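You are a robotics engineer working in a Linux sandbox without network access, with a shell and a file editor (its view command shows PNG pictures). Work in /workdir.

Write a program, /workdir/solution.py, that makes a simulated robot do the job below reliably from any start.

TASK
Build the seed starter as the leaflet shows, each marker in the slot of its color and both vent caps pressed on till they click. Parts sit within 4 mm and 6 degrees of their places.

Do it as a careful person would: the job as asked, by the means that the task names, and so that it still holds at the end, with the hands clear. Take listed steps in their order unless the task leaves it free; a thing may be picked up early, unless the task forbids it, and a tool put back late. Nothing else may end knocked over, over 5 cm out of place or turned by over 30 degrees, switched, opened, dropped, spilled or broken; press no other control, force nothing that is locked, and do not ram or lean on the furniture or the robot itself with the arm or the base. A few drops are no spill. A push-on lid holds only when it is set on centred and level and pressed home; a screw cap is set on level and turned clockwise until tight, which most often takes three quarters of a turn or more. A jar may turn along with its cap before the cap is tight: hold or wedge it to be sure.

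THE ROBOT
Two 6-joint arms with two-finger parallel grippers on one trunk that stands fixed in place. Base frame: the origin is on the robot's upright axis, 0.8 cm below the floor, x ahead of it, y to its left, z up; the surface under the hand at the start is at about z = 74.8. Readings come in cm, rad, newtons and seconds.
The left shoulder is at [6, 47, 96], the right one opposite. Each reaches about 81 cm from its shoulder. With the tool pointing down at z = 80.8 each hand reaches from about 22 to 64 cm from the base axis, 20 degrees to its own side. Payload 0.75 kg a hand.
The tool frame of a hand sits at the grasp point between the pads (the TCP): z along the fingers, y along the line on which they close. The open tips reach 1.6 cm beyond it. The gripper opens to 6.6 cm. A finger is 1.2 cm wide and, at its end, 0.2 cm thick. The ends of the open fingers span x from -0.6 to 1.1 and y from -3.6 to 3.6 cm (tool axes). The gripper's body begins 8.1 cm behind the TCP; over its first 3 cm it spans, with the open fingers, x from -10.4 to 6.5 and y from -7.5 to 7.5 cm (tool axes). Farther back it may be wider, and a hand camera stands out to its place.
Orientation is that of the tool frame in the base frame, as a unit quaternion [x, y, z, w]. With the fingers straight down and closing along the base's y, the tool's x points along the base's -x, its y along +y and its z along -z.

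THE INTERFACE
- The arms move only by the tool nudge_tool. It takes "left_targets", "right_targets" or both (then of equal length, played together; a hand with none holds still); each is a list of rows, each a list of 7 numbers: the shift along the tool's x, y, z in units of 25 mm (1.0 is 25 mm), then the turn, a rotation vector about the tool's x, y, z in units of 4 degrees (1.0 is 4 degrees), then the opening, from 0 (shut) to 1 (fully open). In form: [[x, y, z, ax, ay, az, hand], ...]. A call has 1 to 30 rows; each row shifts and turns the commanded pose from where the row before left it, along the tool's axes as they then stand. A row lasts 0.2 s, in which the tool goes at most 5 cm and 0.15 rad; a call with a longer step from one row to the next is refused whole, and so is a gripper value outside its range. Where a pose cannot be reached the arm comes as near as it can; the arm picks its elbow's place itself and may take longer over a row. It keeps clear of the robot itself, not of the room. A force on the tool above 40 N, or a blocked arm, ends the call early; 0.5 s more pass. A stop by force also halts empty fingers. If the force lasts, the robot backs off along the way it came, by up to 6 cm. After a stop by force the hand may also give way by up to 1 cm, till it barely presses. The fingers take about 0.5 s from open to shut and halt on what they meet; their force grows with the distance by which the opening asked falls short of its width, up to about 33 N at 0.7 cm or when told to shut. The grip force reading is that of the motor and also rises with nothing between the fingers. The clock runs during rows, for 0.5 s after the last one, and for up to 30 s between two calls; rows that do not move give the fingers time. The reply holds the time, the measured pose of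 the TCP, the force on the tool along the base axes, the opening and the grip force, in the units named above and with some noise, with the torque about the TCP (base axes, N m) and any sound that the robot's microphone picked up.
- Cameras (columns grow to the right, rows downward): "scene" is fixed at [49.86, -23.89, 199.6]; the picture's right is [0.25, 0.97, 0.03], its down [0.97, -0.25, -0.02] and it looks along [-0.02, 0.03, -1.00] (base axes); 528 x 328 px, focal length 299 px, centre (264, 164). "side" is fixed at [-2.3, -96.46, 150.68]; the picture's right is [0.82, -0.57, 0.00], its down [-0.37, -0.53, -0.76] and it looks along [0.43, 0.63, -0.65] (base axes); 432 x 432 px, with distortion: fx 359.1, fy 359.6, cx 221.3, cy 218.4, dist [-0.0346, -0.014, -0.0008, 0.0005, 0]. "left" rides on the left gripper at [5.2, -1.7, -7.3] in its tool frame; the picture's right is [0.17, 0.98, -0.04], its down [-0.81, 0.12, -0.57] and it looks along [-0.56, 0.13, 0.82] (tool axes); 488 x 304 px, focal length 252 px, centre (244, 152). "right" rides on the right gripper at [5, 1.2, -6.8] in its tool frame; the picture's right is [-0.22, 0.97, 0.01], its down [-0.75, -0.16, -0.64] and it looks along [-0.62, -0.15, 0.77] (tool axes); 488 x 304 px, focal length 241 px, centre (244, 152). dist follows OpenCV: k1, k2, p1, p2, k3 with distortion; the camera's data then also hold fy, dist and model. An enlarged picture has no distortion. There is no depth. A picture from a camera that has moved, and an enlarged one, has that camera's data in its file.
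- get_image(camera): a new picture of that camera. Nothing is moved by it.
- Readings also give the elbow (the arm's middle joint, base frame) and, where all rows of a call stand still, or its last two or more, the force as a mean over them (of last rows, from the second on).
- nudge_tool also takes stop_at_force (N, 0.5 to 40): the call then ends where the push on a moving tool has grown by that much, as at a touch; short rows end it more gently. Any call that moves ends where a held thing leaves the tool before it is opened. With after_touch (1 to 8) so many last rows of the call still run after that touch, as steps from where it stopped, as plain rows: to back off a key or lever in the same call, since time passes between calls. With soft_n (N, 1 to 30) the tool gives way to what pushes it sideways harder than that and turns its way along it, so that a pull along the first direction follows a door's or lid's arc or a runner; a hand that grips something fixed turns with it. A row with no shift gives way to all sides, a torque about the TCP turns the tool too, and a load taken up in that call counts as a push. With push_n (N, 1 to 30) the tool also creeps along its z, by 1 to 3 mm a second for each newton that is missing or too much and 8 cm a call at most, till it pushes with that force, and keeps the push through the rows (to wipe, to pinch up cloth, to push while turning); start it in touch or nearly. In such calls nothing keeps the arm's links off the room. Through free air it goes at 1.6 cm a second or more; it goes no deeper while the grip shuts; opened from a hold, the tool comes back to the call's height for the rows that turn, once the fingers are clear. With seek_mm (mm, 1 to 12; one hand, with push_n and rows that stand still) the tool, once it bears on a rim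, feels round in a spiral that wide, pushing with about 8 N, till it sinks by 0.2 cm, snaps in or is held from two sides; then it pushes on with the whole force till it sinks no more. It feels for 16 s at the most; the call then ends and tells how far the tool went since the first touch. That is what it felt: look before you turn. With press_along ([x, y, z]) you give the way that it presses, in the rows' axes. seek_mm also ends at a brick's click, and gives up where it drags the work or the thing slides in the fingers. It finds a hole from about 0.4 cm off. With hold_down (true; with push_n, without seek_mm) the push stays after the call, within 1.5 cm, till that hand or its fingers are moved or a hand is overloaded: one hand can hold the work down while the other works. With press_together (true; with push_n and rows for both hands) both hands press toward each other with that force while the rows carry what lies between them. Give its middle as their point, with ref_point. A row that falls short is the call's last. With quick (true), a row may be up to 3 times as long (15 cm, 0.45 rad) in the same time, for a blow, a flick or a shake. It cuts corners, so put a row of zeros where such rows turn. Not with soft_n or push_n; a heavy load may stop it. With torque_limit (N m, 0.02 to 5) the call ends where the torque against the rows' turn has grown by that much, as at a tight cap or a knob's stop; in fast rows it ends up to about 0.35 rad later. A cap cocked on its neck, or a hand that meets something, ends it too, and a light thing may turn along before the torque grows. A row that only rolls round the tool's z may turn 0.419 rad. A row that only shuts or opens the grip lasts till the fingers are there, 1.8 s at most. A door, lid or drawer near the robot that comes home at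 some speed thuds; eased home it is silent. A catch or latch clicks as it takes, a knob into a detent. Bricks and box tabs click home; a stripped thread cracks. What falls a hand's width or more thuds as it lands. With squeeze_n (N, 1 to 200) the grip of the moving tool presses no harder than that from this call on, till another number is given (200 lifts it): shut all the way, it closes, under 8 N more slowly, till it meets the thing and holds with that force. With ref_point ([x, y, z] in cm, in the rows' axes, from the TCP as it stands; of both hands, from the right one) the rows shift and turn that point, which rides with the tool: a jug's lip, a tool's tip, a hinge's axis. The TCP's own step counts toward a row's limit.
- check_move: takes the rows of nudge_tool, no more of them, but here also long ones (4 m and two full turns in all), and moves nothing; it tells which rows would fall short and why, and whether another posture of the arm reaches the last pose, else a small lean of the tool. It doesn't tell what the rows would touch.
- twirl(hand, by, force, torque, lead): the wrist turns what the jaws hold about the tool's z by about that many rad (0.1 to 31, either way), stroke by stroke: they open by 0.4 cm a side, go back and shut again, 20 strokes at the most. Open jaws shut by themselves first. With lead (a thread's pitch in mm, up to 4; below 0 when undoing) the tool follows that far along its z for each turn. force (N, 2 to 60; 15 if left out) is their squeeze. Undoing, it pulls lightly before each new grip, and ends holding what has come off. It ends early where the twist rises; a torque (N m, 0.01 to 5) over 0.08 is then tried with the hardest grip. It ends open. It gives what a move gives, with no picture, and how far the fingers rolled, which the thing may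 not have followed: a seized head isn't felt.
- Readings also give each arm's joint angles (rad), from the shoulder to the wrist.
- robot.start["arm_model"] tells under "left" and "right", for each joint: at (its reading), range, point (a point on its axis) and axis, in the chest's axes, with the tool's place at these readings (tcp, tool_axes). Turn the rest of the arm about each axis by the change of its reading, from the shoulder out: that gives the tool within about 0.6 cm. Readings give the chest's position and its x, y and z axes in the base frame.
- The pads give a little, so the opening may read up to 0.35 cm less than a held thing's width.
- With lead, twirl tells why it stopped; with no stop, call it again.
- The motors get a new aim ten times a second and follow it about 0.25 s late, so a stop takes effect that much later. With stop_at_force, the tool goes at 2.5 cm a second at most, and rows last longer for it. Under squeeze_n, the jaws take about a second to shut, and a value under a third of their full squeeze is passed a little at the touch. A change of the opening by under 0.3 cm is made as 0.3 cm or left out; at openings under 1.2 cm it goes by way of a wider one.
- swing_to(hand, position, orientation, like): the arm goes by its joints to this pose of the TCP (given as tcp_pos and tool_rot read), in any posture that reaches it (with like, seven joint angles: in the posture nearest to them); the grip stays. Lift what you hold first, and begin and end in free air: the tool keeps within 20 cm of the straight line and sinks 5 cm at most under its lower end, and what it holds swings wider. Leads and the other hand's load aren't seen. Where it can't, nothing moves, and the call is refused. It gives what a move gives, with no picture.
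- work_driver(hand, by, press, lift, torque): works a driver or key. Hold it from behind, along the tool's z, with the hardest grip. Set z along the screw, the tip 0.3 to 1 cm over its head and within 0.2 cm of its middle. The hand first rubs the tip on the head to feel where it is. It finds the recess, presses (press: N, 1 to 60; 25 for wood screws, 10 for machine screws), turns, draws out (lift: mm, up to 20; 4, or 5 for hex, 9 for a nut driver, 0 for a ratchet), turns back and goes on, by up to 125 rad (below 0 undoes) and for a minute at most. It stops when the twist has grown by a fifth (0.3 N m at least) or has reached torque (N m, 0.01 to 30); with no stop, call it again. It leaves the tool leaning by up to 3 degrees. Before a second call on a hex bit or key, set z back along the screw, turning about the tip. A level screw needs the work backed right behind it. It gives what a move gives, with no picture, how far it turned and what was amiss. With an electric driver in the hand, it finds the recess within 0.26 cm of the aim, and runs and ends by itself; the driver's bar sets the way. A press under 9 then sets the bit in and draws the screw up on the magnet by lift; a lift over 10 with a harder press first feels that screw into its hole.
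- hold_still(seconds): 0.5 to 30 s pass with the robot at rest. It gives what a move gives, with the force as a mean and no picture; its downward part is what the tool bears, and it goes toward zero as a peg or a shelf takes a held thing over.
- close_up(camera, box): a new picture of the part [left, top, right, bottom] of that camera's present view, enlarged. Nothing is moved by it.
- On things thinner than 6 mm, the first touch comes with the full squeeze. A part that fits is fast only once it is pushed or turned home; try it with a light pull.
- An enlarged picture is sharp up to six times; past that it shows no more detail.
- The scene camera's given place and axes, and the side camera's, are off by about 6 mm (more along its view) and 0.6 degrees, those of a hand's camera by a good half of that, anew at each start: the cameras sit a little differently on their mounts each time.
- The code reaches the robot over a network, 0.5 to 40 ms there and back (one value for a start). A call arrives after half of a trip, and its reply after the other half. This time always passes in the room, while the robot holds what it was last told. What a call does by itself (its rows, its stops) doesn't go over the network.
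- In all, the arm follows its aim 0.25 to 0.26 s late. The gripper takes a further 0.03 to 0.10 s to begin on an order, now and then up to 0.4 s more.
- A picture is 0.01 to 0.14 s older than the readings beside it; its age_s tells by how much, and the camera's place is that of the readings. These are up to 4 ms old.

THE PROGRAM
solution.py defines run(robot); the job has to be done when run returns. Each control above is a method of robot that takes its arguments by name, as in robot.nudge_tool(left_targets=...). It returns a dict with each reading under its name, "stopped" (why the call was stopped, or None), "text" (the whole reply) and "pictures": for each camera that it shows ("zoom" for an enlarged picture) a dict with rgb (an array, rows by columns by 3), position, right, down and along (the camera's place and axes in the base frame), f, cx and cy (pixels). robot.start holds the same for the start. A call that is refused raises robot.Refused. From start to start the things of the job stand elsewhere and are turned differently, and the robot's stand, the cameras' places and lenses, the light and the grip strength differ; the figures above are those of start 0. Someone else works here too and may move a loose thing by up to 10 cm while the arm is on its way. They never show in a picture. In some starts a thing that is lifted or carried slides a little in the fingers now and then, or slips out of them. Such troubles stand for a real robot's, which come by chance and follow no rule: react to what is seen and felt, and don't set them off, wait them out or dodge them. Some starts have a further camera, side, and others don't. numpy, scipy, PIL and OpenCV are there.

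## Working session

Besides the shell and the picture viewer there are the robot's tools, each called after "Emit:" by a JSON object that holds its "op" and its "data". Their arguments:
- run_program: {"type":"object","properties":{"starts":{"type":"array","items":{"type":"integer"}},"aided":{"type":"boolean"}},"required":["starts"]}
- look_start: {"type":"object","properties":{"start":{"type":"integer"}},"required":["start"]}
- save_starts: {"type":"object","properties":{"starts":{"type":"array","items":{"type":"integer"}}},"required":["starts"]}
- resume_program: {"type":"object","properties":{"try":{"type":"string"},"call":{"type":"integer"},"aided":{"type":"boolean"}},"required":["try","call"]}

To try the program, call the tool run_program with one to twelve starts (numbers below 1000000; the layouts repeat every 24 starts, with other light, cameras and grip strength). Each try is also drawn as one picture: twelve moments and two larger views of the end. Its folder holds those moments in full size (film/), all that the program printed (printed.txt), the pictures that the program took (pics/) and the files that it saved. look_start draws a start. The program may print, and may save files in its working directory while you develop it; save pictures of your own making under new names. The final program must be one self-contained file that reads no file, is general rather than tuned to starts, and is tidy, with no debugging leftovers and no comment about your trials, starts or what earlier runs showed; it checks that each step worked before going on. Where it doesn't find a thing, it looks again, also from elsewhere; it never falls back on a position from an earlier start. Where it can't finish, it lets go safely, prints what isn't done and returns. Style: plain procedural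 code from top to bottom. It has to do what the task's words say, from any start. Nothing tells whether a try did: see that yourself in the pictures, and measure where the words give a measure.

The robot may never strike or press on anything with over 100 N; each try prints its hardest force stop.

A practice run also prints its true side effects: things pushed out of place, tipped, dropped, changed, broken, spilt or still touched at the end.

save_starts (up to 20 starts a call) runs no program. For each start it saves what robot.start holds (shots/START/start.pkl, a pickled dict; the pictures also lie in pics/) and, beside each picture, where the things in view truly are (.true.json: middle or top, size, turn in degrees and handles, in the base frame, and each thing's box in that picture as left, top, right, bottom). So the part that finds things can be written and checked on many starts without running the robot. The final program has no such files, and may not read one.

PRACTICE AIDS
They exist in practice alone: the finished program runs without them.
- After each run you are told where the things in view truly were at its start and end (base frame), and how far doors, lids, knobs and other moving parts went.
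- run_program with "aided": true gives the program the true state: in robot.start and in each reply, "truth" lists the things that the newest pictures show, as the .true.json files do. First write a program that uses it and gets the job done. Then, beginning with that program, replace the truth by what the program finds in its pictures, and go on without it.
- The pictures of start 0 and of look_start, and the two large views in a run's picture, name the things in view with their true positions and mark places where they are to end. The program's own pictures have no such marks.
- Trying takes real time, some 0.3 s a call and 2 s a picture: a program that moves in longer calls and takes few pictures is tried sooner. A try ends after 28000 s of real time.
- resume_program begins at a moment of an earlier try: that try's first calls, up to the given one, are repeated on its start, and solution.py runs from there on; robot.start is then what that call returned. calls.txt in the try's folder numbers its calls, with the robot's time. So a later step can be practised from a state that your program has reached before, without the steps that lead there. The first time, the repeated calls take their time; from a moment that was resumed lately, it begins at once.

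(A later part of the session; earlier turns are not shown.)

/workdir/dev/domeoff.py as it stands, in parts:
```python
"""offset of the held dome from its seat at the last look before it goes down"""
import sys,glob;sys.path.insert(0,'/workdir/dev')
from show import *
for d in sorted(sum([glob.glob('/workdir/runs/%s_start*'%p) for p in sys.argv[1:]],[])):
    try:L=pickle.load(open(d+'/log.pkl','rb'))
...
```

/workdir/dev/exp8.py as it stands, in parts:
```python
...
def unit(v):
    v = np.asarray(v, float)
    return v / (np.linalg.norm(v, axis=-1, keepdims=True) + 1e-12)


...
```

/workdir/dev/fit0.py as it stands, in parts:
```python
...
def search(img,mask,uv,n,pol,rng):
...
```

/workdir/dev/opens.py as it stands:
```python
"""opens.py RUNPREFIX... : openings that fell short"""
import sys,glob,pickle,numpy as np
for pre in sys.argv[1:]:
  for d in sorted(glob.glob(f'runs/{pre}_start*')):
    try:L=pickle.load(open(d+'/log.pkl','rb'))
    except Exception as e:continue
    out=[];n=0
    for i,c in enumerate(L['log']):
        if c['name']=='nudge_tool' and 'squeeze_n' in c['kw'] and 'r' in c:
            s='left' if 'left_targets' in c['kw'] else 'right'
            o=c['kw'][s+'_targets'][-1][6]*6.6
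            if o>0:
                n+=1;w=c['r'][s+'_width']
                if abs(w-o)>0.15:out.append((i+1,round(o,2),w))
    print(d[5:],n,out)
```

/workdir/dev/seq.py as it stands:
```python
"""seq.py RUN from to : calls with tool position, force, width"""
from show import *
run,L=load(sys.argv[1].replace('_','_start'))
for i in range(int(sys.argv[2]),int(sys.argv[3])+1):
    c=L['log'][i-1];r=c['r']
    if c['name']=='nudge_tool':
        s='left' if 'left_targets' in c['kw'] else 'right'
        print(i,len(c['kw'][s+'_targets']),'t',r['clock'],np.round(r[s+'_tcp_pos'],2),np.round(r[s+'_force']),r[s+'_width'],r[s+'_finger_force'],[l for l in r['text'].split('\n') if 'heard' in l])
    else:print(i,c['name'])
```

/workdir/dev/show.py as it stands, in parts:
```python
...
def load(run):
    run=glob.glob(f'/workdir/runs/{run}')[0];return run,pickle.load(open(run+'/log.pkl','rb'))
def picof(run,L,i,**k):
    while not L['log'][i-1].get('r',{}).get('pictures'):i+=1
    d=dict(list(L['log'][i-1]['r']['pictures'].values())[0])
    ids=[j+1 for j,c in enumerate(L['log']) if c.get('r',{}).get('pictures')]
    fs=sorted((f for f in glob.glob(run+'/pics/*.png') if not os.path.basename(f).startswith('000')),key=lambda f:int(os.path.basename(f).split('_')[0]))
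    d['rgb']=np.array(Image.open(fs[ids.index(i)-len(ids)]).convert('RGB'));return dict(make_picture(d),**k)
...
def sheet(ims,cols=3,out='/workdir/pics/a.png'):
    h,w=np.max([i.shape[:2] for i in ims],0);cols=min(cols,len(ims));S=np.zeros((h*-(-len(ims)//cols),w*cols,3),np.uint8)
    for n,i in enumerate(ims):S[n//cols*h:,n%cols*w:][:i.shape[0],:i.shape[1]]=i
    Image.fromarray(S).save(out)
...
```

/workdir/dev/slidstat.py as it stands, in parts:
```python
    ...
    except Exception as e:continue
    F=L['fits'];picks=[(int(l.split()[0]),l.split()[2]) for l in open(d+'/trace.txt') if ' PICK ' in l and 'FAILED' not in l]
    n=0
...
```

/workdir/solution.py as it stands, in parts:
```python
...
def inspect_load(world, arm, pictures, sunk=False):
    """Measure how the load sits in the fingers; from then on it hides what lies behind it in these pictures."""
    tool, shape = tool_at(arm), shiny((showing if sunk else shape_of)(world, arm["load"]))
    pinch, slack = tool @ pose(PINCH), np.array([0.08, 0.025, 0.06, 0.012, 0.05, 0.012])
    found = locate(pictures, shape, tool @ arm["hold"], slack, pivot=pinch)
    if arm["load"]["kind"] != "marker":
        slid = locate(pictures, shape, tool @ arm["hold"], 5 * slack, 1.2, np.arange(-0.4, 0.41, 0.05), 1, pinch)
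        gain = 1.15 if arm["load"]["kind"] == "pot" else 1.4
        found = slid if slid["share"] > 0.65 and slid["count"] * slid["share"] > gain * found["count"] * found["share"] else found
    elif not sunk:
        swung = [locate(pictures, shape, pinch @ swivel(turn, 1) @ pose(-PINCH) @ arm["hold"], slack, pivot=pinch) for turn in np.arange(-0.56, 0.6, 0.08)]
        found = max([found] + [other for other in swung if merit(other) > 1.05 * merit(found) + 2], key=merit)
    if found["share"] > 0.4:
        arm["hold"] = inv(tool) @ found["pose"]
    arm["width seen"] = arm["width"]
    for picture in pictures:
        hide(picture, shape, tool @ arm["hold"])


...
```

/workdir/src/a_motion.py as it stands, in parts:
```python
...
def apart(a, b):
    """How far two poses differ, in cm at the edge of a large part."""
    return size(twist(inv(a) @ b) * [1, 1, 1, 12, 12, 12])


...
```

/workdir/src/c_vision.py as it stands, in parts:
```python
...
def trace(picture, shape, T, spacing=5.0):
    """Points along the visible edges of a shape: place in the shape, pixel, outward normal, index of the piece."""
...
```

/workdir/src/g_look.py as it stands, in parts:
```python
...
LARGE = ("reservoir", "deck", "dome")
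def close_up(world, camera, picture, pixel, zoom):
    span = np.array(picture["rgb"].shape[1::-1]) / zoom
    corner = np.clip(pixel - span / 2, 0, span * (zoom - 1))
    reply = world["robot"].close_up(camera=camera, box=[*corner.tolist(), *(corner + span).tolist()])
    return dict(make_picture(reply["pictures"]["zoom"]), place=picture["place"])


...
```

View /workdir/pics/a.png

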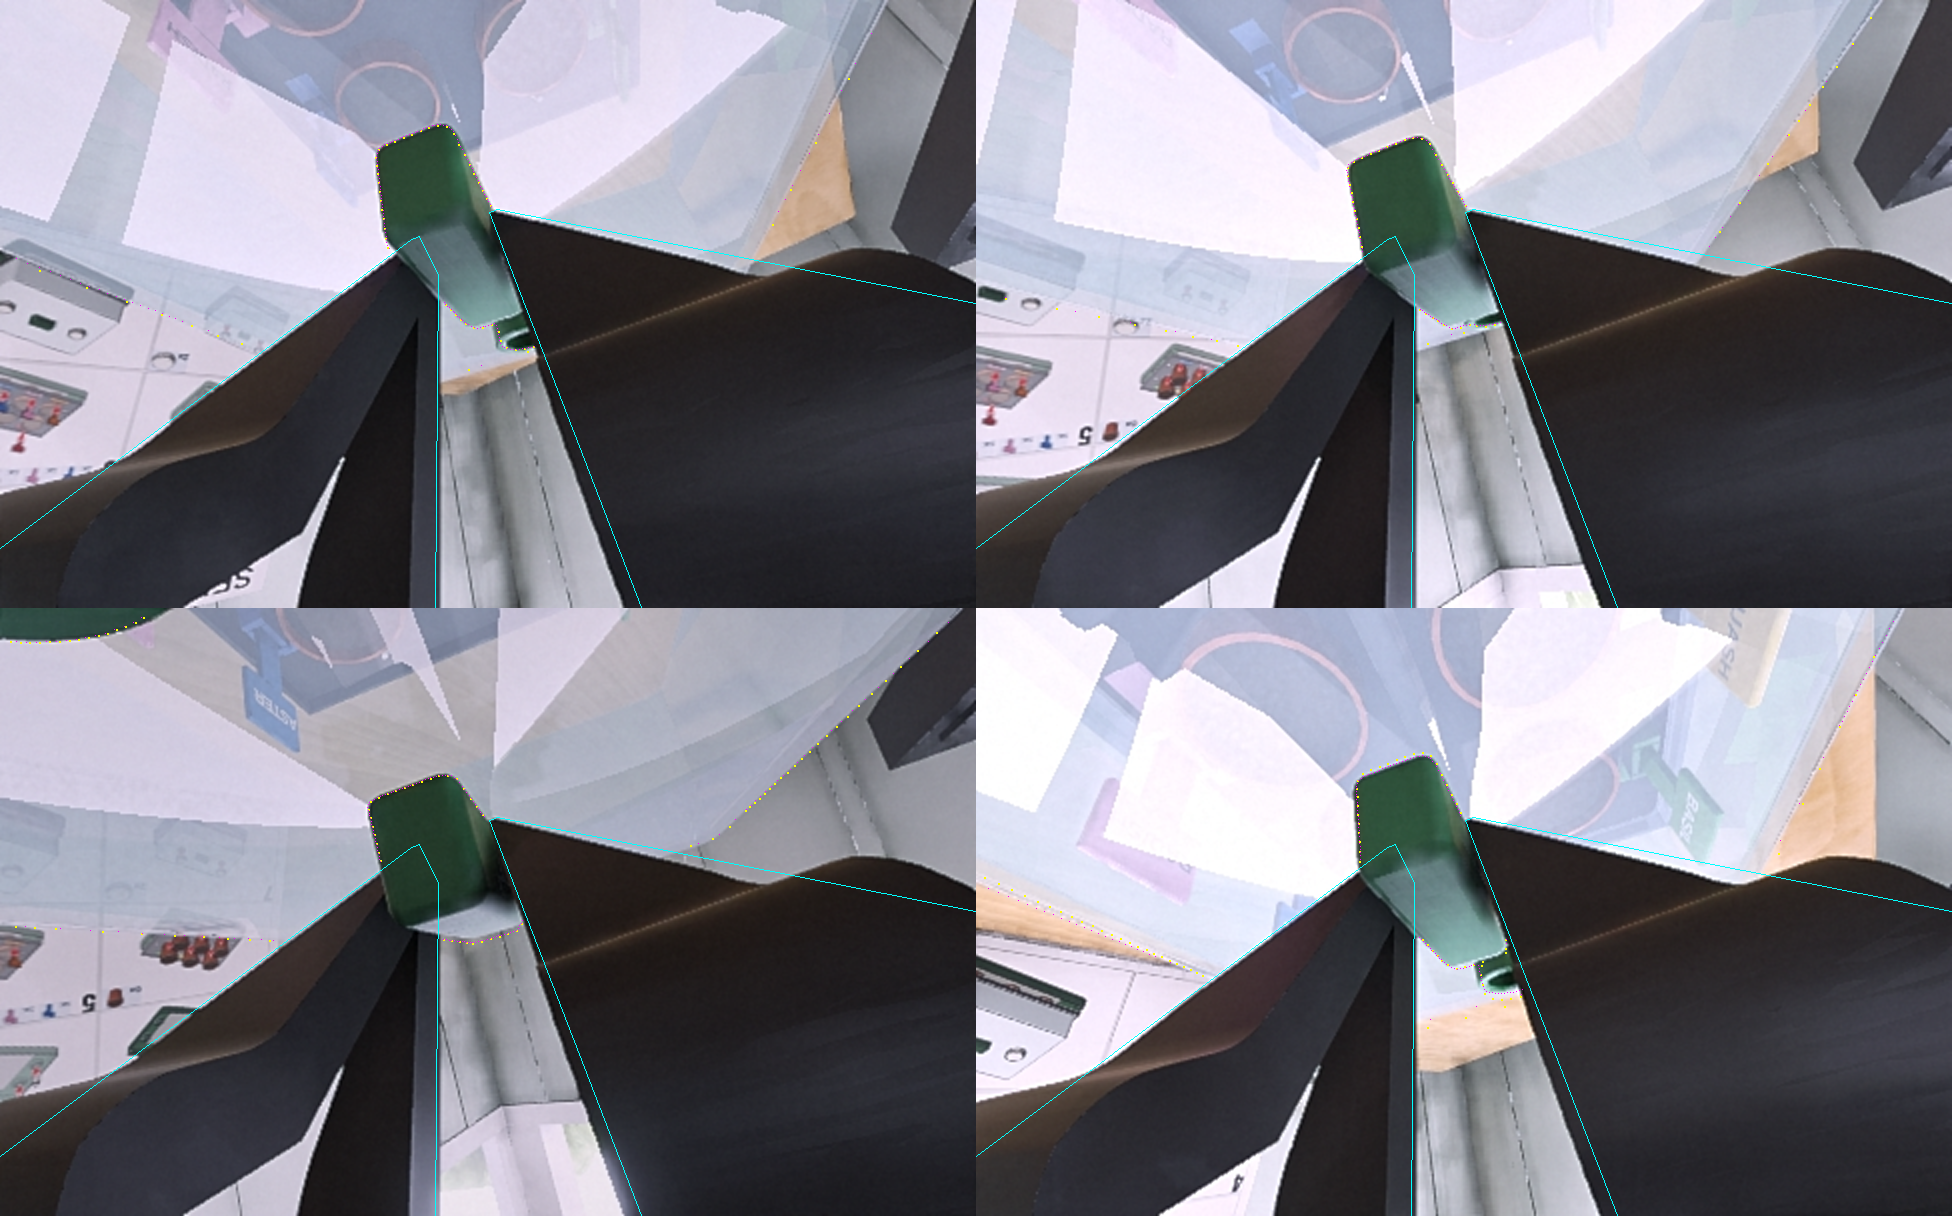

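```bash
cd /workdir && ./ed <<'E'
ed('i','''(kind == "pot" and apart(hold, arm["hold"]) > 3)''','''(kind in ("pot", *LARGE) and apart(hold, arm["hold"]) > 2.5)''')
E
./mk; ls dev; cat > dev/ends.py <<'E'
"""ends.py RUNPREFIX : last picture of each run"""
import sys;sys.path.insert(0,'/workdir/dev')
from show import *
ims=[]
for d in sorted(sum([glob.glob('/workdir/runs/%s_start*'%p) for p in sys.argv[1:]],[])):
    f=sorted(glob.glob(d+'/pics/*.png'),key=lambda f:int(os.path.basename(f).split('_')[0]))[-1]
    im=np.array(Image.open(f).convert('RGB'))[:,70:460].copy()
    ims.append(cv2.putText(im,d.split('start')[-1],(3,14),0,.5,(255,0,0),1))
sheet(ims)
E
python3 dev/ends.py 049
```

```text
M.pkl
V.pkl
an1.py
an10.py
an11.py
an12.py
an2.py
an3.py
an4.py
an5.py
an6.py
an7.py
an8.py
an9.py
base0.py
c2.py
c3.py
c4.py
cal_005_start0.pkl
cal_005_start3.pkl
cal_005_start7.pkl
conf.py
cs.py
cw.py
d1.py
d2.py
desync.py
desync2.py
dims.py
domeoff.py
ed.py
errs.pkl
exp2.py
exp3.py
exp4.py
exp5.py
exp6.py
exp7.py
exp8.py
exp_cal.py
far.py
fit0.py
h1.py
j1.py
j10.py
j2.py
j3.py
j4.py
j5.py
j6.py
j7.py
j8.py
j9.py
jt.py
jt2.py
k1.py
k2.py
kin0.py
m2.py
m3.py
m_finger.py
m_parts.py
mos.py
mp.py
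mspot.py
mtest.py
mtest2.py
mtest3.py
opens.py
ov.py
p1.py
p2.py
p3.py
p4.py
paints.py
paints2.py
paints3.py
pp
rack.py
replan.py
resurvey.py
s1.py
s2.py
s3.py
s4.py
seq.py
show.py
slidstat.py
slips.py
sv24.pkl
sv25.pkl
sv26.pkl
sv27.pkl
sv28.pkl
sv29.pkl
sv30.pkl
sv31.pkl
sv32.pkl
sv33.pkl
sv34.pkl
sv35.pkl
sv36.pkl
sv37.pkl
sv38.pkl
sv39.pkl
sv40.pkl
sv41.pkl
sv42.pkl
sv43.pkl
sv44.pkl
sv45.pkl
sv46.pkl
sv47.pkl
tr.py
tv24.pkl
tv25.pkl
tv26.pkl
tv27.pkl
tv28.pkl
tv29.pkl
tv30.pkl
tv31.pkl
tv32.pkl
tv33.pkl
tv34.pkl
tv35.pkl
tv36.pkl
tv37.pkl
tv38.pkl
tv39.pkl
tv40.pkl
tv41.pkl
tv42.pkl
tv43.pkl
tv44.pkl
tv45.pkl
tv46.pkl
tv47.pkl
vis0.py
wch.py
```

View /workdir/pics/a.png

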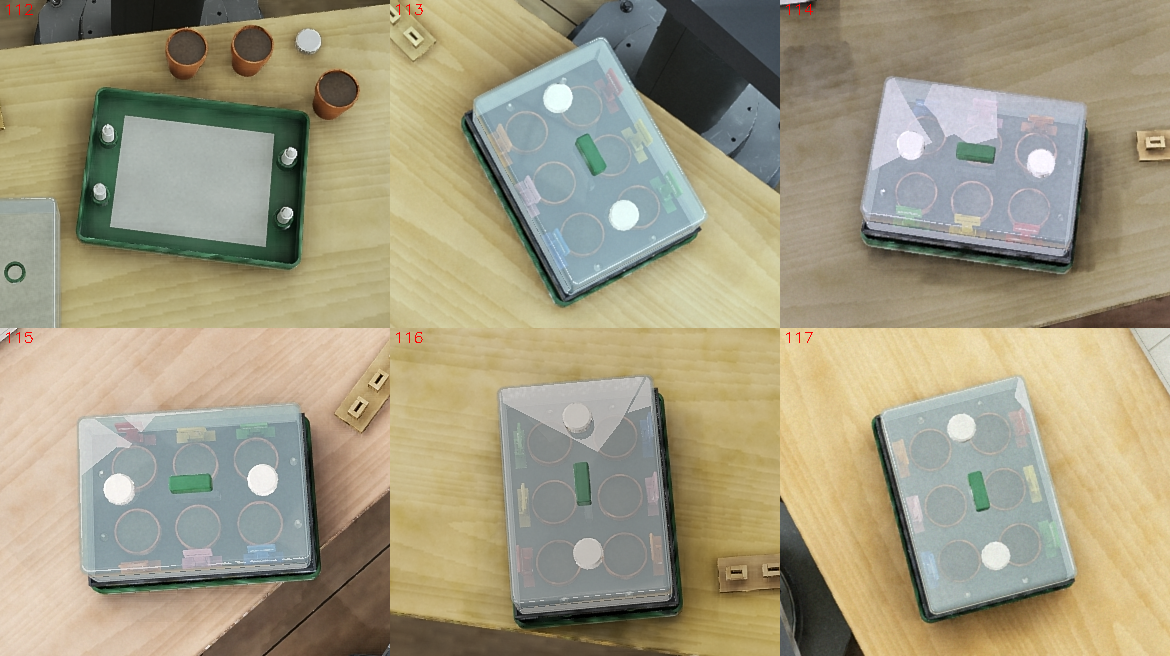

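```bash
cd /workdir && cat mk; UNTIL=marker ./mk 049_112 353 && sed -i 's/gain = 1.15 if/gain = 1.4 if/; s/arm\["hold"\]) > 2.5)/arm["hold"]) > 250)/' solution.py && grep -n "gain = \|> 250" solution.py | cut -c1-150
```

```text
#!/bin/bash
# mk [RUN_START CALL]...: with arguments, the program resumes from the world noted at that call; UNTIL=kind stops there
cd /workdir; cat src/[a-y]_*.py src/z_log.py > solution.py
if [ -n "$1" ]; then python3 - "$@" >> solution.py <<'P'
import sys,pickle,zlib,base64
sys.path.insert(0,'/workdir/dev')
from paints import *
R={}
for r,call in zip(sys.argv[1::2],sys.argv[2::2]):
    run,L=load(r.replace('_','_start'));call=int(call)
    w=pickle.loads([w for n,w in L['worlds'] if n==call][-1])
    sc=dict(L['start']['pictures']['scene']);sc['rgb']=sc['rgb']*0
    j,v=list(views(run,L))[1];v=v();w1=wat(L,j+12);learn_paints(w1,v)
    w['paints']={k:np.uint8(x*20+.5) for k,x in w1['paints'].items()}
    R[[c['r']['clock'] for c in L['log'][:call] if 'clock' in c.get('r',{})][-1]]=(pickle.dumps(w),sc,L['start']['arm_model'])
print('_RES=%r'%base64.b64encode(zlib.compress(pickle.dumps(R))))
print('''_R=_pickle.loads(__import__('zlib').decompress(__import__('base64').b64decode(_RES)));_run2=run
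def run(robot):
    _G['w'],sc,am=_R[min(_R,key=lambda t:abs(t-robot.start['clock']))];_G['start']=dict(pictures=dict(scene=sc),arm_model=am)
    if 'left_tcp_pos' not in robot.start:_G['start']=dict(robot.hold_still(seconds=.5),**_G['start'])
    _run2(robot)
def get_bearings(world):
    w=_pickle.loads(_G['w']);world['scene']['place']=w.pop('eye');_G['world']=world
    for a,b in zip(world['arms'],w.pop('arms')):a.update(b);take_readings(a,a['robot'].start);a['view']=dict(make_picture(a['robot'].get_image(camera=a['side'])['pictures'][a['side']]),place=a['mount'])
    world.update(w);world['paints']={k:np.float32(x/20) for k,x in w['paints'].items()};map_room(world,None);world['top']=widened(paint(np.zeros(MAP_CELLS,np.uint8),world['corners'],1),.6);return True''')
P
fi
[ -n "$UNTIL" ] && cat >> solution.py <<P
@_wrap('fill_seats')
def _(f, world, kind):
    if kind == '$UNTIL': raise world['robot'].Refused('enough')
    f(world, kind)
P
[ -n "$DROPS" ] && echo "_DROPS.update($DROPS)" >> solution.py
python3 -m pyflakes solution.py 2>/dev/null | grep -v "redefinition\|_" | head; python3 -c "import ast;ast.parse(open('/workdir/solution.py').read())"
1782:        gain = 1.4 if arm["load"]["kind"] == "pot" else 1.4
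2166:        if met_marker or (kind in ("pot", *LARGE) and apart(hold, arm["hold"]) > 250):
```

Emit:
{"op": "resume_program", "data": {"try": "049_start112", "call": 353}}

```text
start 112: the program ran to its end; ended at 1003 s after 238 calls; force stops 0; side effects: none; picture: runs/050_start112/film.png
truly, at the start (base frame, cm): water reservoir middle [48.6, -4.9, 75.2], turned -85.0 degrees; deck leg middle [63.6, 0.6, 76.3], turned 168.0 degrees; deck leg middle [37.2, -53.7, 76.3], turned -131.0 degrees; deck leg middle [31.8, -17.8, 76.3], turned 145.0 degrees; deck leg middle [41.0, -55.6, 76.3], turned 141.0 degrees; pot deck middle [57.0, 24.2, 75.0], turned -88.0 degrees; sown pot middle [33.0, 3.2, 76.8], turned 5.0 degrees; tomato marker middle [36.1, -41.0, 77.2], turned -86.0 degrees; sown pot middle [32.2, -4.4, 76.8], turned 46.0 degrees; squash marker middle [35.3, -28.9, 77.2], turned -86.0 degrees; sown pot middle [40.7, 35.9, 76.8], turned 20.0 degrees; basil marker middle [36.4, -49.2, 77.2], turned -86.0 degrees; sown pot middle [39.9, 11.7, 76.8], turned -60.0 degrees; carrot marker middle [35.6, -32.9, 77.2], turned -86.0 degrees; sown pot middle [38.5, 22.6, 76.8], turned 162.0 degrees; radish marker middle [36.1, -45.1, 77.2], turned -86.0 degrees
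truly, at the end (base frame, cm): water reservoir middle [46.5, -6.1, 75.2], turned -107.0 degrees; deck leg middle [52.9, 2.9, 76.7], turned 100.0 degrees; deck leg middle [46.3, 4.9, 76.7], turned 10.0 degrees; deck leg middle [46.9, -17.1, 76.7], turned 153.0 degrees; deck leg middle [40.2, -15.1, 76.7], turned 136.0 degrees; pot deck middle [46.7, -6.0, 79.3], turned -107.0 degrees; sown pot middle [50.1, -6.9, 77.1], turned -63.0 degrees; tomato marker middle [36.1, -41.0, 77.2], turned -86.0 degrees; sown pot middle [48.1, -13.2, 77.1], turned 14.0 degrees; squash marker middle [35.3, -28.9, 77.2], turned -86.0 degrees; sown pot middle [45.6, 1.4, 77.3], turned -26.0 degrees; basil marker middle [36.4, -49.2, 77.2], turned -86.0 degrees; sown pot middle [43.4, -4.7, 77.3], turned -42.0 degrees; carrot marker middle [35.6, -32.9, 77.2], turned -86.0 degrees; sown pot middle [52.3, -0.5, 77.3], turned 100.0 degrees; radish marker middle [36.1, -45.1, 77.2], turned -86.0 degrees
A call was refused: enough
Not built in: 6 x marker, 1 x dome, 2 x cap
```

```bash
cd /workdir && ./s 050; W=140 ./t 050_112 'seated' 34 | grep -v recheck; python3 dev/opens.py 050; python3 dev/seq.py 050_112 42 56; ./mk
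```

```text
112: | potL.fffs[nohome@66][nohome@86]. potL.ffss. potRs. potR. | 782s A call was refused: enough
Not built in: 6 x marker, 1 x dome, 2 x cap
125 seated [.27 .19 1.44 .01 -.01 0]
129 fit#56 confirm .82 67 [-.47 -.2 -.12] [1.5 3 .1]
129 fit#57 spot_host .62 118 [.08 .19 .15] [.2 1 -.9]
129 confirm .82 [-.68 -.36 .24] .06
129 place ok
129 PICK pot left [39 12] lean .38 w 4.77 to 4
131 fit#58 spot .89 88 [-.08 .05 -.08] [.1 .4 0]
133 fit#59 spot .90 111 [-.06 .04 .05] [.1 .2 0]
135 picked width 4.70
137 fit#60 load .95 108 [.03 -.04 -.01] [-.1 0 0]
140 fit#62 load .95 180 [-.04 0 .02] [0 .1 0]
140 fit#64 spot_host .53 127 [0 .23 .28] [.1 .4 .7]
140 fit#65 hand .41 43 [.02 .04 .02] [0 0 0]
147 pecks 4 bite [.45 -.07 .29] [-4 4 4]
148 TEXT the left : [-.2, .42, -1.1] | stop 3 (left hand): it sank SYNC
148 felt [.27 .12 3.46 -.01 -.03 -.02] [-2 0 9]
149 TEXT the left : [-.76, -.01, -2.81] | stop 3 (left hand): it sank SYNC
149 felt [.14 -.49 .62 -.02 -.06 -.03] [-2 2 9]
150 fit#67 SLID .87 101 [1 .16 1.26] [1 -16.7 -.1]
150 seated [1.03 -.29 1.94 0 -.36 -.03]
153 fit#68 load .96 119 [.08 .02 -.03] [.2 -.5 0]
156 fit#70 load .89 198 [.02 0 -.01] [.1 -.2 0]
156 fit#72 spot_host .47 131 [.34 .11 .19] [0 .7 -.5]
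156 fit#73 hand .81 57 [.01 -.08 .01] [0 0 0]
163 fit#75 SLID .83 98 [-2.26 .52 .94] [5.9 3.3 -3.3]
166 fit#76 load .97 165 [-.01 .01 .02] [.2 -.2 .1]
166 fit#78 spot_host .39 92 [-.05 .05 -.31] [-.7 .2 2.1]
170 fit#80 load .96 162 [0 0 0] [0 0 0]
170 fit#82 spot_host .71 171 [-.03 -.07 -.11] [-.2 .1 0]
170 fit#83 hand .80 65 [.01 -.02 -.01] [0 0 0]
175 pecks 2 bite [-.03 -.08 -.55] [-6 10 1]
176 down [.12 -.4 1.7] [-4 7 9]
177 fit#84 load .81 75 [0 0 0] [.1 0 0]
050_start112 4 []
42 10 t 688.6 [51.99 -2.68 85.52] [-8. 10. -1.] 4.52 18.0 []
43 3 t 689.8 [52.46 -2.64 85.51] [-0. -2.  3.] 4.52 18.0 []
44 7 t 691.7 [52.43 -2.37 84.56] [-9.  8.  0.] 4.52 18.0 []
45 7 t 693.6 [52.38 -2.6  84.46] [-9.  8.  3.] 4.52 18.5 []
46 7 t 695.5 [52.54 -2.58 84.42] [-9.  8.  4.] 4.52 17.8 []
47 7 t 697.5 [52.53 -2.62 84.41] [-8.  8.  4.] 4.49 18.9 []
48 2 t 698.4 [52.57 -2.56 84.41] [ 0. -0.  1.] 4.49 17.9 []
49 5 t 699.9 [52.35 -2.38 85.21] [ 0. -1. -4.] 4.49 17.5 []
50 get_image
51 10 t 702.6 [51.94  5.71 85.83] [-2.  0.  2.] 4.49 18.0 []
52 get_image
53 close_up
54 9 t 705.2 [52.76 -2.07 85.06] [-8.  9.  1.] 4.49 18.1 []
55 2 t 706.1 [52.97 -2.46 85.09] [-9.  9.  1.] 4.49 18.0 []
56 7 t 708.0 [52.85 -2.45 84.72] [-9.  8.  1.] 4.49 17.8 []
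```

```bash
cd /workdir && W=140 ./t 050_112 'PICK' 52 | grep -v recheck; python3 dev/seq.py 050_112 16 40
```

```text
12 PICK pot left [38 23] lean .50 w 4.77 to 0
14 fit#8 spot .91 86 [-.14 .02 -.07] [0 .4 0]
16 fit#9 spot .94 109 [-.05 .06 .04] [.1 .2 0]
18 picked width 4.70
20 fit#10 load .95 104 [.09 -.02 .05] [-.2 -.3 0]
23 fit#12 load .96 182 [.12 .04 -.13] [.8 -1.9 0]
23 fit#14 spot_host .82 102 [-.06 -.1 -.02] [0 0 0]
23 fit#15 hand .86 76 [-.01 0 0] [0 0 0]
28 pecks 2 bite [.44 .25 .02] [0 0 2]
29 TEXT the left : [.31, -.23, -.27] | stop 3 (left hand): it sank SYNC
29 felt [1.27 .57 3.79 .01 -.05 -.01] [-1 1 8]
30 TEXT the left : [.08, -.07, -.49]
31 felt [1.91 .75 3.44 .02 -.08 -.01] [0 -1 4]
32 TEXT the left : [.14, -.01, -.61] | stop 3 (left hand): it sank SYNC
32 felt [2.6 1.02 3.05 .03 -.12 -.02] [-1 1 9]
35 fit#17 SLID .95 103 [-.9 -.32 .78] [-3.3 8.7 -.2]
38 fit#18 load .99 155 [.01 0 0] [.1 0 0]
38 fit#20 spot_host .48 65 [.96 .77 -.05] [.1 .6 -2.1]
38 fit#21 hand .88 50 [.24 .19 .05] [0 0 0]
41 fit#22 load .97 153 [-.01 0 0] [0 .1 0]
41 fit#24 spot_host .46 64 [.24 0 -.1] [.5 .8 0]
41 fit#25 hand .67 56 [.19 .12 .05] [0 0 0]
50 fit#26 load .95 105 [-.04 -.01 .01] [-.2 .3 0]
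53 fit#28 load .92 146 [.01 0 0] [.1 0 0]
53 fit#30 spot_host .62 93 [-.12 .1 -.18] [.4 1 -.8]
53 fit#31 hand .71 57 [.15 .18 .06] [0 0 0]
66 NOT HOMED 10 [-.52 .76 -1.32]
69 fit#32 load .95 104 [-.17 -.06 .04] [-.7 1.9 0]
72 fit#34 load .91 147 [.02 0 0] [0 -.1 0]
72 fit#36 spot_host .57 84 [.01 .11 -.2] [.6 1.1 -.7]
72 fit#37 hand .73 55 [.15 .15 .03] [0 0 0]
86 NOT HOMED 11 [.02 -.08 .69]
89 fit#38 load .96 106 [-.1 -.03 .02] [-.4 .9 0]
92 fit#40 load .94 150 [.01 0 -.01] [.1 .1 .1]
92 fit#42 spot_host .58 89 [.33 .46 -.26] [.5 .9 -.7]
92 fit#43 hand .46 36 [.19 .25 .04] [0 0 0]
106 fit#44 load .94 63 [-.47 -.14 .08] [-1.6 5.3 .1]
109 fit#46 load 1.00 114 [-.03 -.02 .02] [-.3 .4 0]
109 fit#48 spot_host .38 66 [-1.04 .95 -.02] [.6 .8 .8]
113 fit#50 load .95 159 [0 0 0] [.1 0 0]
113 fit#52 spot_host .85 113 [-.13 .05 .36] [-.2 2.3 -.7]
113 fit#53 hand .64 9 [.05 .02 .02] [0 0 0]
123 pecks 7 bite [.04 -.01 -.66] [-8 4 1]
124 down [.26 .21 1.43] [-2 1 6]
125 fit#54 load .61 31 [.01 .01 -.01] [0 -.3 -.1]
125 seated [.27 .19 1.44 .01 -.01 0]
129 fit#56 confirm .82 67 [-.47 -.2 -.12] [1.5 3 .1]
129 fit#57 spot_host .62 118 [.08 .19 .15] [.2 1 -.9]
129 confirm .82 [-.68 -.36 .24] .06
129 place ok
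129 PICK pot left [39 12] lean .38 w 4.77 to 4
16 get_image
17 4 t 622.5 [37.9  22.42 78.91] [-3.  5.  2.] 6.61 0.2 []
18 4 t 624.4 [38.12 22.31 79.  ] [-0.  0.  2.] 4.7 17.7 []
19 6 t 626.1 [38.15 22.49 81.51] [-0. -0. -5.] 4.7 17.9 []
20 get_image
21 21 t 631.0 [51.71  6.35 86.12] [ 1. -2.  2.] 4.7 17.4 []
22 get_image
23 close_up
24 10 t 633.8 [51.28 -0.68 85.73] [-9. 10.  1.] 4.7 17.8 []
25 3 t 635.0 [51.51 -0.93 85.95] [ 11. -12.  -2.] 4.7 17.1 []
26 7 t 636.9 [51.31 -0.68 84.9 ] [-9.  9.  0.] 4.7 17.6 []
27 7 t 638.8 [51.58 -0.72 84.53] [-10.   9.   1.] 4.7 17.8 []
28 4 t 640.1 [51.87 -1.   84.27] [-0. -0.  2.] 4.7 17.8 []
29 3 t 644.6 [52.42 -1.44 83.8 ] [-4.  4.  2.] 4.7 17.5 []
30 3 t 662.3 [52.81 -1.74 83.32] [-4.  4. 10.] 4.67 16.9 []
31 swing_to
32 3 t 678.5 [53.23 -2.03 83.07] [-1.  2.  3.] 4.52 18.0 []
33 2 t 679.4 [53.24 -2.03 83.11] [-1.  2.  3.] 4.52 18.4 []
34 7 t 681.4 [52.92 -1.78 85.87] [ 3. -1. -5.] 4.52 18.2 []
35 get_image
36 10 t 684.0 [51.47  7.13 85.29] [-2.  0.  2.] 4.52 17.8 []
37 get_image
38 close_up
39 5 t 685.8 [52.66  6.17 85.43] [-7.  7.  1.] 4.52 17.8 []
40 get_image
```

```bash
cd /workdir && python3 dev/show.py 050_112 10 12 14 15 17 20 21 24 30 52 57
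```

```text
(no output)
```

View /workdir/pics/a.png

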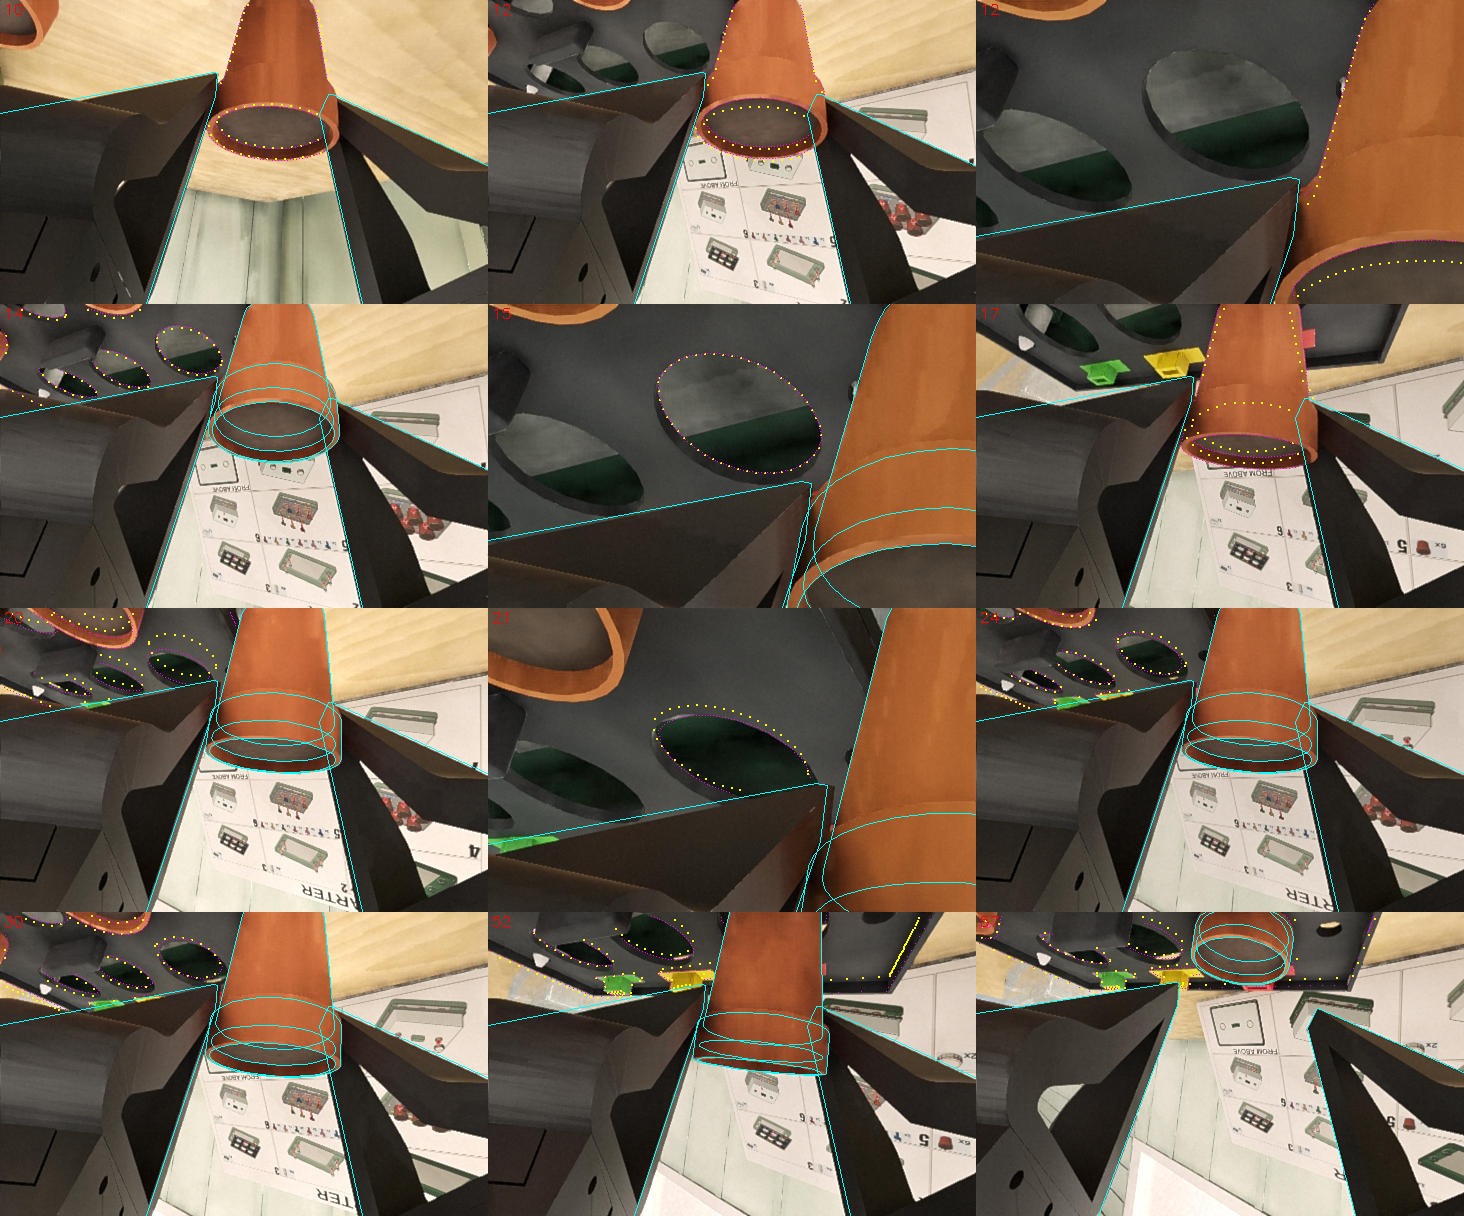

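```bash
cd /workdir && cat > dev/bites.py <<'E'
import sys;sys.path.insert(0,'/workdir/dev')
from show import *
import re
kind=sys.argv[1];rows=[]
for d in sorted(sum([glob.glob('/workdir/runs/%s_start*'%p) for p in sys.argv[2:]],[])):
    try:L=pickle.load(open(d+'/log.pkl','rb'))
    except Exception:continue
    k=None;lines=open(d+'/trace.txt').read().split('\n');first=False
    for n,l in enumerate(lines):
        if ' PICK ' in l and 'FAILED' not in l:k=l.split()[2];side=l.split()[3];first=True
        if 'pecks' in l and k==kind and first:
            first=False
            c=int(l.split()[0]);b=[float(x) for x in re.search(r'bite \[(.*?)\]',l)[1].split()]
            A,B=L['log'][c-2],L['log'][c-1]
            p0,p1=(np.array(x['r'][side+'_tcp_pos']) for x in (A,B));out=unit((p0-[6,47*(1 if side=='left' else -1),0])*[1,1,0]);dp=p1-p0
            rows.append((B['q'][2],'%s %d %s bend %.2f bite %s out %.2f lat %.2f dz %.2f daim %s dq %s %s'%(d[-12:].replace('start',''),c,side[0],B['q'][2],np.round(b,2),dp@out,np.cross(out,dp)[2],dp[2],np.round((B['aim']-A['aim'])[[1,2,4]]*1e3).astype(int),np.round((B['q']-A['q'])[[1,2,4]]*1e3).astype(int),'FELT' if 'felt' in ' '.join(lines[n:n+4]) else '')))
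rows.sort()
print(len(rows))
for n,(b,r) in enumerate(rows):
    if n<22 or 'FELT' in r:print(r)
E
python3 dev/bites.py pot 044 048 049 050
```

```text
101
049_115 463 l bend 0.36 bite [ 0.    0.07 -0.48] out 0.15 lat -0.03 dz -0.95 daim [  8  17 -26] dq [ 23 -15  -5] 
/044_74 264 l bend 0.51 bite [-0.07 -0.01 -0.49] out 0.08 lat -0.02 dz -0.71 daim [ 16  -3 -10] dq [13 -3 -9] 
/044_82 323 l bend 0.52 bite [-0.07 -0.05 -0.46] out 0.04 lat -0.02 dz -0.63 daim [ 16  -4 -12] dq [11 -2 -7] 
048_110 385 l bend 0.55 bite [ 0.18 -0.09 -0.26] out 0.20 lat -0.02 dz -0.47 daim [ 16  -2 -13] dq [  9   0 -16] 
048_107 326 l bend 0.55 bite [ 0.05 -0.01 -0.53] out 0.15 lat -0.02 dz -0.88 daim [ 14   4 -17] dq [ 16   0 -17] 
048_109 334 l bend 0.55 bite [ 0.06  0.02 -0.63] out 0.08 lat 0.01 dz -1.04 daim [ 16   0 -17] dq [ 19  -3 -14] 
050_112 198 r bend 0.59 bite [-0.09  0.03 -0.5 ] out 0.28 lat 0.00 dz -1.00 daim [ 16   1 -14] dq [ 17   1 -25] 
048_110 361 l bend 0.59 bite [-0.05  0.04 -0.45] out 0.14 lat 0.03 dz -1.01 daim [ 24  -6 -15] dq [ 19  -3 -16] 
049_112 346 l bend 0.59 bite [ 0.19 -0.29 -0.03] out 0.33 lat 0.05 dz -0.33 daim [ 13   5 -19] dq [ 10  -4 -21] FELT
048_111 341 l bend 0.61 bite [ 0.03 -0.04 -0.61] out 0.13 lat 0.01 dz -0.98 daim [ 16   0 -16] dq [ 19  -5 -13] 
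049_116 326 l bend 0.61 bite [ 0.05 -0.09 -0.58] out 0.13 lat -0.00 dz -0.89 daim [ 17  -4 -12] dq [ 15   0 -16] 
048_107 304 l bend 0.62 bite [-0.05 -0.05 -0.45] out 0.09 lat -0.02 dz -0.84 daim [ 14   5 -22] dq [17 -5 -9] 
/044_82 507 l bend 0.62 bite [-0.01  0.1  -0.55] out 0.17 lat -0.00 dz -0.97 daim [ 18  -3 -15] dq [ 18  -1 -16] 
048_106 387 l bend 0.62 bite [-0.03  0.03 -0.61] out 0.11 lat 0.01 dz -1.03 daim [ 15   2 -17] dq [ 17   1 -17] 
050_112 147 l bend 0.63 bite [ 0.45 -0.07  0.29] out 0.42 lat 0.06 dz -0.01 daim [ 16  -1 -14] dq [  6  -6 -18] FELT
048_110 338 l bend 0.63 bite [ 0.14 -0.12 -0.21] out 0.19 lat -0.03 dz -0.38 daim [18 -8 -4] dq [  6   4 -21] FELT
/044_85 281 l bend 0.64 bite [ 0.03 -0.06 -0.42] out 0.03 lat 0.01 dz -0.79 daim [ 15   1 -18] dq [ 13   0 -13] 
/044_74 359 l bend 0.65 bite [ 0.   -0.09 -0.44] out 0.19 lat 0.02 dz -0.57 daim [ 13   2 -14] dq [  8   6 -20] 
048_109 310 l bend 0.65 bite [ 0.03 -0.07 -0.58] out 0.10 lat -0.05 dz -0.99 daim [ 16   1 -18] dq [ 19  -3 -14] 
048_110 430 l bend 0.65 bite [ 0.03  0.12 -0.45] out 0.12 lat 0.05 dz -0.66 daim [ 14   2 -15] dq [16 -8 -5] 
049_117 297 l bend 0.66 bite [-0.17  0.01 -0.56] out 0.22 lat -0.03 dz -0.86 daim [ 15   0 -15] dq [ 21 -11 -10] 
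/044_84 382 l bend 0.66 bite [ 0.12 -0.05 -0.5 ] out 0.10 lat 0.01 dz -0.91 daim [ 16   0 -19] dq [ 17  -1 -13] 
050_112 28 l bend 0.67 bite [0.44 0.25 0.02] out 0.40 lat 0.02 dz -0.26 daim [19 -8 -9] dq [  9  -4 -24] FELT
049_117 341 l bend 0.69 bite [ 0.23 -0.11 -0.25] out 0.24 lat 0.06 dz -0.52 daim [ 19  -7 -10] dq [ 13  -7 -11] FELT
048_106 467 l bend 0.71 bite [-0.11 -0.29 -0.24] out 0.27 lat 0.02 dz -0.61 daim [ 18  -4 -14] dq [ 10   2 -21] FELT
049_112 374 l bend 0.71 bite [-0.05  0.22  0.18] out 0.30 lat 0.01 dz -0.24 daim [ 14   4 -17] dq [  8  -4 -15] FELT
049_115 436 l bend 0.77 bite [ 0.24  0.26 -0.1 ] out 0.27 lat 0.08 dz -0.54 daim [ 18  -3 -12] dq [ 12   1 -26] FELT
/044_74 467 r bend 1.01 bite [-0.03 -0.14 -0.29] out 0.23 lat -0.06 dz -0.70 daim [ 15   5 -23] dq [ 16  -5 -13] FELT
```

```bash
cd /workdir && python3 - <<'E'
import sys; sys.path.insert(0,'dev')
from show import *
for r,c in (('050_112',28),('049_112',346),('048_110',338),('049_115',436),('048_106',467),('048_111',341),('049_116',326)):
    run,L=load(r.replace('_','_start'));print(r)
    for i in range(c-2,c+2):
        A=L['log'][i-1]
        if 'q' in A:print('  ',i,np.round((A['q']-A['aim'])*1e3).astype(int),'pitch %.3f'%(A['q'][[1,2,4]].sum()),A['r']['left_tcp_pos'],A['r']['left_force'],A['r']['left_ft_torque'],A['r']['left_width'])
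    print('  ',[l for l in open(run+'/trace.txt').read().split('\n') if l and c<int(l.split()[0])<c+9 and ('felt' in l or 'spot_host' in l or ' load' in l or 'SLID' in l)][:4])
E
```

```text
050_112
   26 [ -7  10   9  10   5 -14] pitch 2.662 [51.31, -0.68, 84.9] [-8.6, 8.7, 0.3] [0.08, 0.06, 0.02] 4.7
   27 [-2 15 -4  0 13  0] pitch 2.663 [51.58, -0.72, 84.53] [-9.6, 9.1, 0.9] [-0.05, -0.05, 0.06] 4.7
   28 [-3  6  0 -2 -2  1] pitch 2.645 [51.87, -1.0, 84.27] [-0.4, -0.2, 1.5] [0.09, 0.07, 0.06] 4.7
   29 [ -2  21  -2   0 -50   3] pitch 2.610 [52.42, -1.44, 83.8] [-4.4, 4.1, 2.1] [-0.05, 0.0, 0.01] 4.7
   ['29    felt [1.27 0.57 3.79 0.01 -0.05 -0.01] [-1. 1. 8.]', '31    felt [1.91 0.75 3.44 0.02 -0.08 -0.01] [-0. -1. 4.]', '32    felt [2.6 1.02 3.05 0.03 -0.12 -0.02] [-1. 1. 9.]', '35     fit#17 SLID 0.95 103 [-0.9 -0.32 0.78] [-3.3 8.7 -0.2]']
049_112
   344 [-6 -2 30  5 -5 -6] pitch 2.619 [40.57, -10.93, 84.67] [-8.3, 12.2, -0.5] [-0.01, 0.01, 0.06] 4.7
   345 [-2  5 18 -3 -4  2] pitch 2.615 [40.78, -11.02, 84.67] [-7.3, 10.0, 0.6] [0.12, 0.0, 0.08] 4.7
   346 [-3  2  9  0 -6 -3] pitch 2.600 [40.99, -11.28, 84.34] [-0.3, -0.4, 2.6] [0.08, 0.05, 0.04] 4.7
   ['348    felt [0.28 -0.66 0.07 -0.03 -0.01 0.01] [-2. 3. 1.]', '349     fit#216 load 0.78 77 [-0. 0.02 0.03] [-0. -0.1 -0.]', '353     fit#219 spot_host 0.89 164 [0.23 0.36 0.01] [-0. 0. 0.2]']
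048_110
   336 [-6  5 19  3  3 -3] pitch 2.628 [43.54, -8.76, 84.73] [-5.8, 11.2, 1.2] [0.14, 0.04, 0.09] 4.99
   337 [-6 15 -5  0 15 -2] pitch 2.626 [43.73, -9.05, 84.47] [-5.0, 9.4, 0.3] [0.03, 0.02, 0.01] 4.99
   338 [-4  3  7  0 -2  0] pitch 2.615 [43.81, -9.22, 84.09] [-1.6, 3.4, 1.7] [0.1, 0.11, 0.03] 4.99
   ['340    felt [0.68 -0.11 0.63 0. -0.04 -0.] [2. -4. 1.]', '341     fit#117 load 0.61 63 [-0.11 -0.01 -0.] [-0.2 1.4 0.]', '345     fit#120 spot_host 0.91 163 [-0.03 0.22 -0.15] [0.1 0.2 -0.1]']
049_115
   434 [-6 18  9  6  5 -9] pitch 2.509 [47.4, -6.88, 86.31] [-8.9, 9.1, 0.7] [0.04, 0.0, 0.02] 4.88
   435 [-3 15 13 -3 11 -3] pitch 2.515 [47.35, -6.75, 86.33] [-9.0, 9.9, 0.3] [-0.06, -0.03, 0.1] 4.88
   436 [-6  8 17  4 -3 -4] pitch 2.502 [47.58, -6.91, 85.79] [-3.7, 2.9, 1.9] [0.11, 0.06, 0.03] 4.88
   ['438    felt [0.66 0.12 0.36 0. -0.05 -0.02] [-1. 3. 1.]', '439     fit#247 load 0.78 73 [0.01 0. -0.01] [0.1 -0.1 0.]', '443     fit#250 spot_host 0.60 214 [0.2 0.51 0.17] [0.1 -0.3 -0.4]']
048_106
   465 [-2  7 19  2 -4 -4] pitch 3.183 [31.6, -1.98, 85.02] [-1.2, 0.4, 0.7] [0.08, -0.02, 0.09] 4.62
   466 [-2 17 10 -1  7 -3] pitch 3.195 [31.52, -1.91, 84.77] [-3.5, 4.1, 0.6] [0.08, 0.0, 0.1] 4.62
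   467 [-3  9 16  4  0 -2] pitch 3.185 [31.66, -2.14, 84.16] [-0.1, 1.5, 1.7] [0.08, 0.0, 0.04] 4.62
   ['469    felt [-0.14 -0.41 0.8 -0.02 0.01 0.01] [5. -10. 2.]', '470     fit#183 load 0.73 74 [-0.16 -0. 0.02] [0. 1.1 -0.1]', '474     fit#186 spot_host 0.77 303 [-0.03 0.01 0.] [-0.4 0.1 0.5]']
048_111
   339 [-5 12 11  5  2 -6] pitch 2.753 [45.73, -4.28, 85.32] [-7.0, 7.4, 0.4] [0.08, 0.03, 0.08] 4.52
   340 [-4 11 15  7  4 -6] pitch 2.759 [45.71, -4.14, 85.22] [-8.6, 9.2, 0.9] [0.09, 0.06, 0.04] 4.52
   341 [-2 15 10  2  7 -2] pitch 2.760 [45.8, -4.24, 84.24] [-7.5, 8.9, 1.3] [0.05, 0.05, 0.04] 4.52
   342 [ 0 11  1 -2  0 11] pitch 2.763 [45.75, -4.01, 81.1] [0.0, -1.2, 3.0] [0.1, -0.01, -0.04] 4.52
   ['343     fit#129 load 0.63 69 [0.03 -0.03 0.] [-0.2 -0.2 -0.]', '347     fit#132 spot_host 0.74 168 [0.02 0.09 -0.1] [-0.2 -0. -0.6]']
049_116
   324 [-4 17 -2  1  7 -4] pitch 2.853 [40.79, -5.13, 86.46] [-8.2, 10.8, -0.9] [-0.05, -0.03, 0.03] 4.86
   325 [-4 14  7  2  7 -3] pitch 2.861 [40.76, -5.05, 85.86] [-8.4, 11.4, -0.6] [-0.06, -0.1, 0.05] 4.86
   326 [-3 12 11  2  4 -4] pitch 2.861 [40.83, -5.16, 84.97] [-7.1, 9.4, -0.1] [0.1, 0.01, 0.04] 4.86
   327 [-2 12 -8 -1  6  8] pitch 2.861 [40.82, -5.06, 81.72] [-0.2, 0.5, 2.5] [0.14, 0.02, -0.08] 4.86
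   ['328     fit#191 load 0.75 90 [-0.06 0.01 0.03] [0. 0.3 0.]', '332     fit#194 spot_host 0.86 242 [0.01 0.06 -0.08] [-0. -0. -0.]']
```

```bash
cd /workdir && grep -n "638.8\|640.1\|644.6" runs/050_start112/calls.txt; cat > solution.py <<'E'
def run(robot):
    def show():
        r = robot.get_image(camera="left")
        for t in r["truth"]:
            if "pot" in str(t.get("name", t)):
                print({k: v for k, v in t.items() if k not in ("box", "handles")})
        print()
    show()
    for _ in range(2):
        r = robot.nudge_tool(left_targets=[[0.055, 0, 0.1, 0, 0, 0, 0]] * 3 + [[0] * 7])
        print(r["left_tcp_pos"], r["left_force"], r["left_joint angles"])
        show()
    robot.close_up(camera="scene", box=[270, 120, 380, 188])
E
```

```text
380:380 638.8 s nudge_tool
381:381 640.1 s nudge_tool
382:382 644.6 s nudge_tool
```

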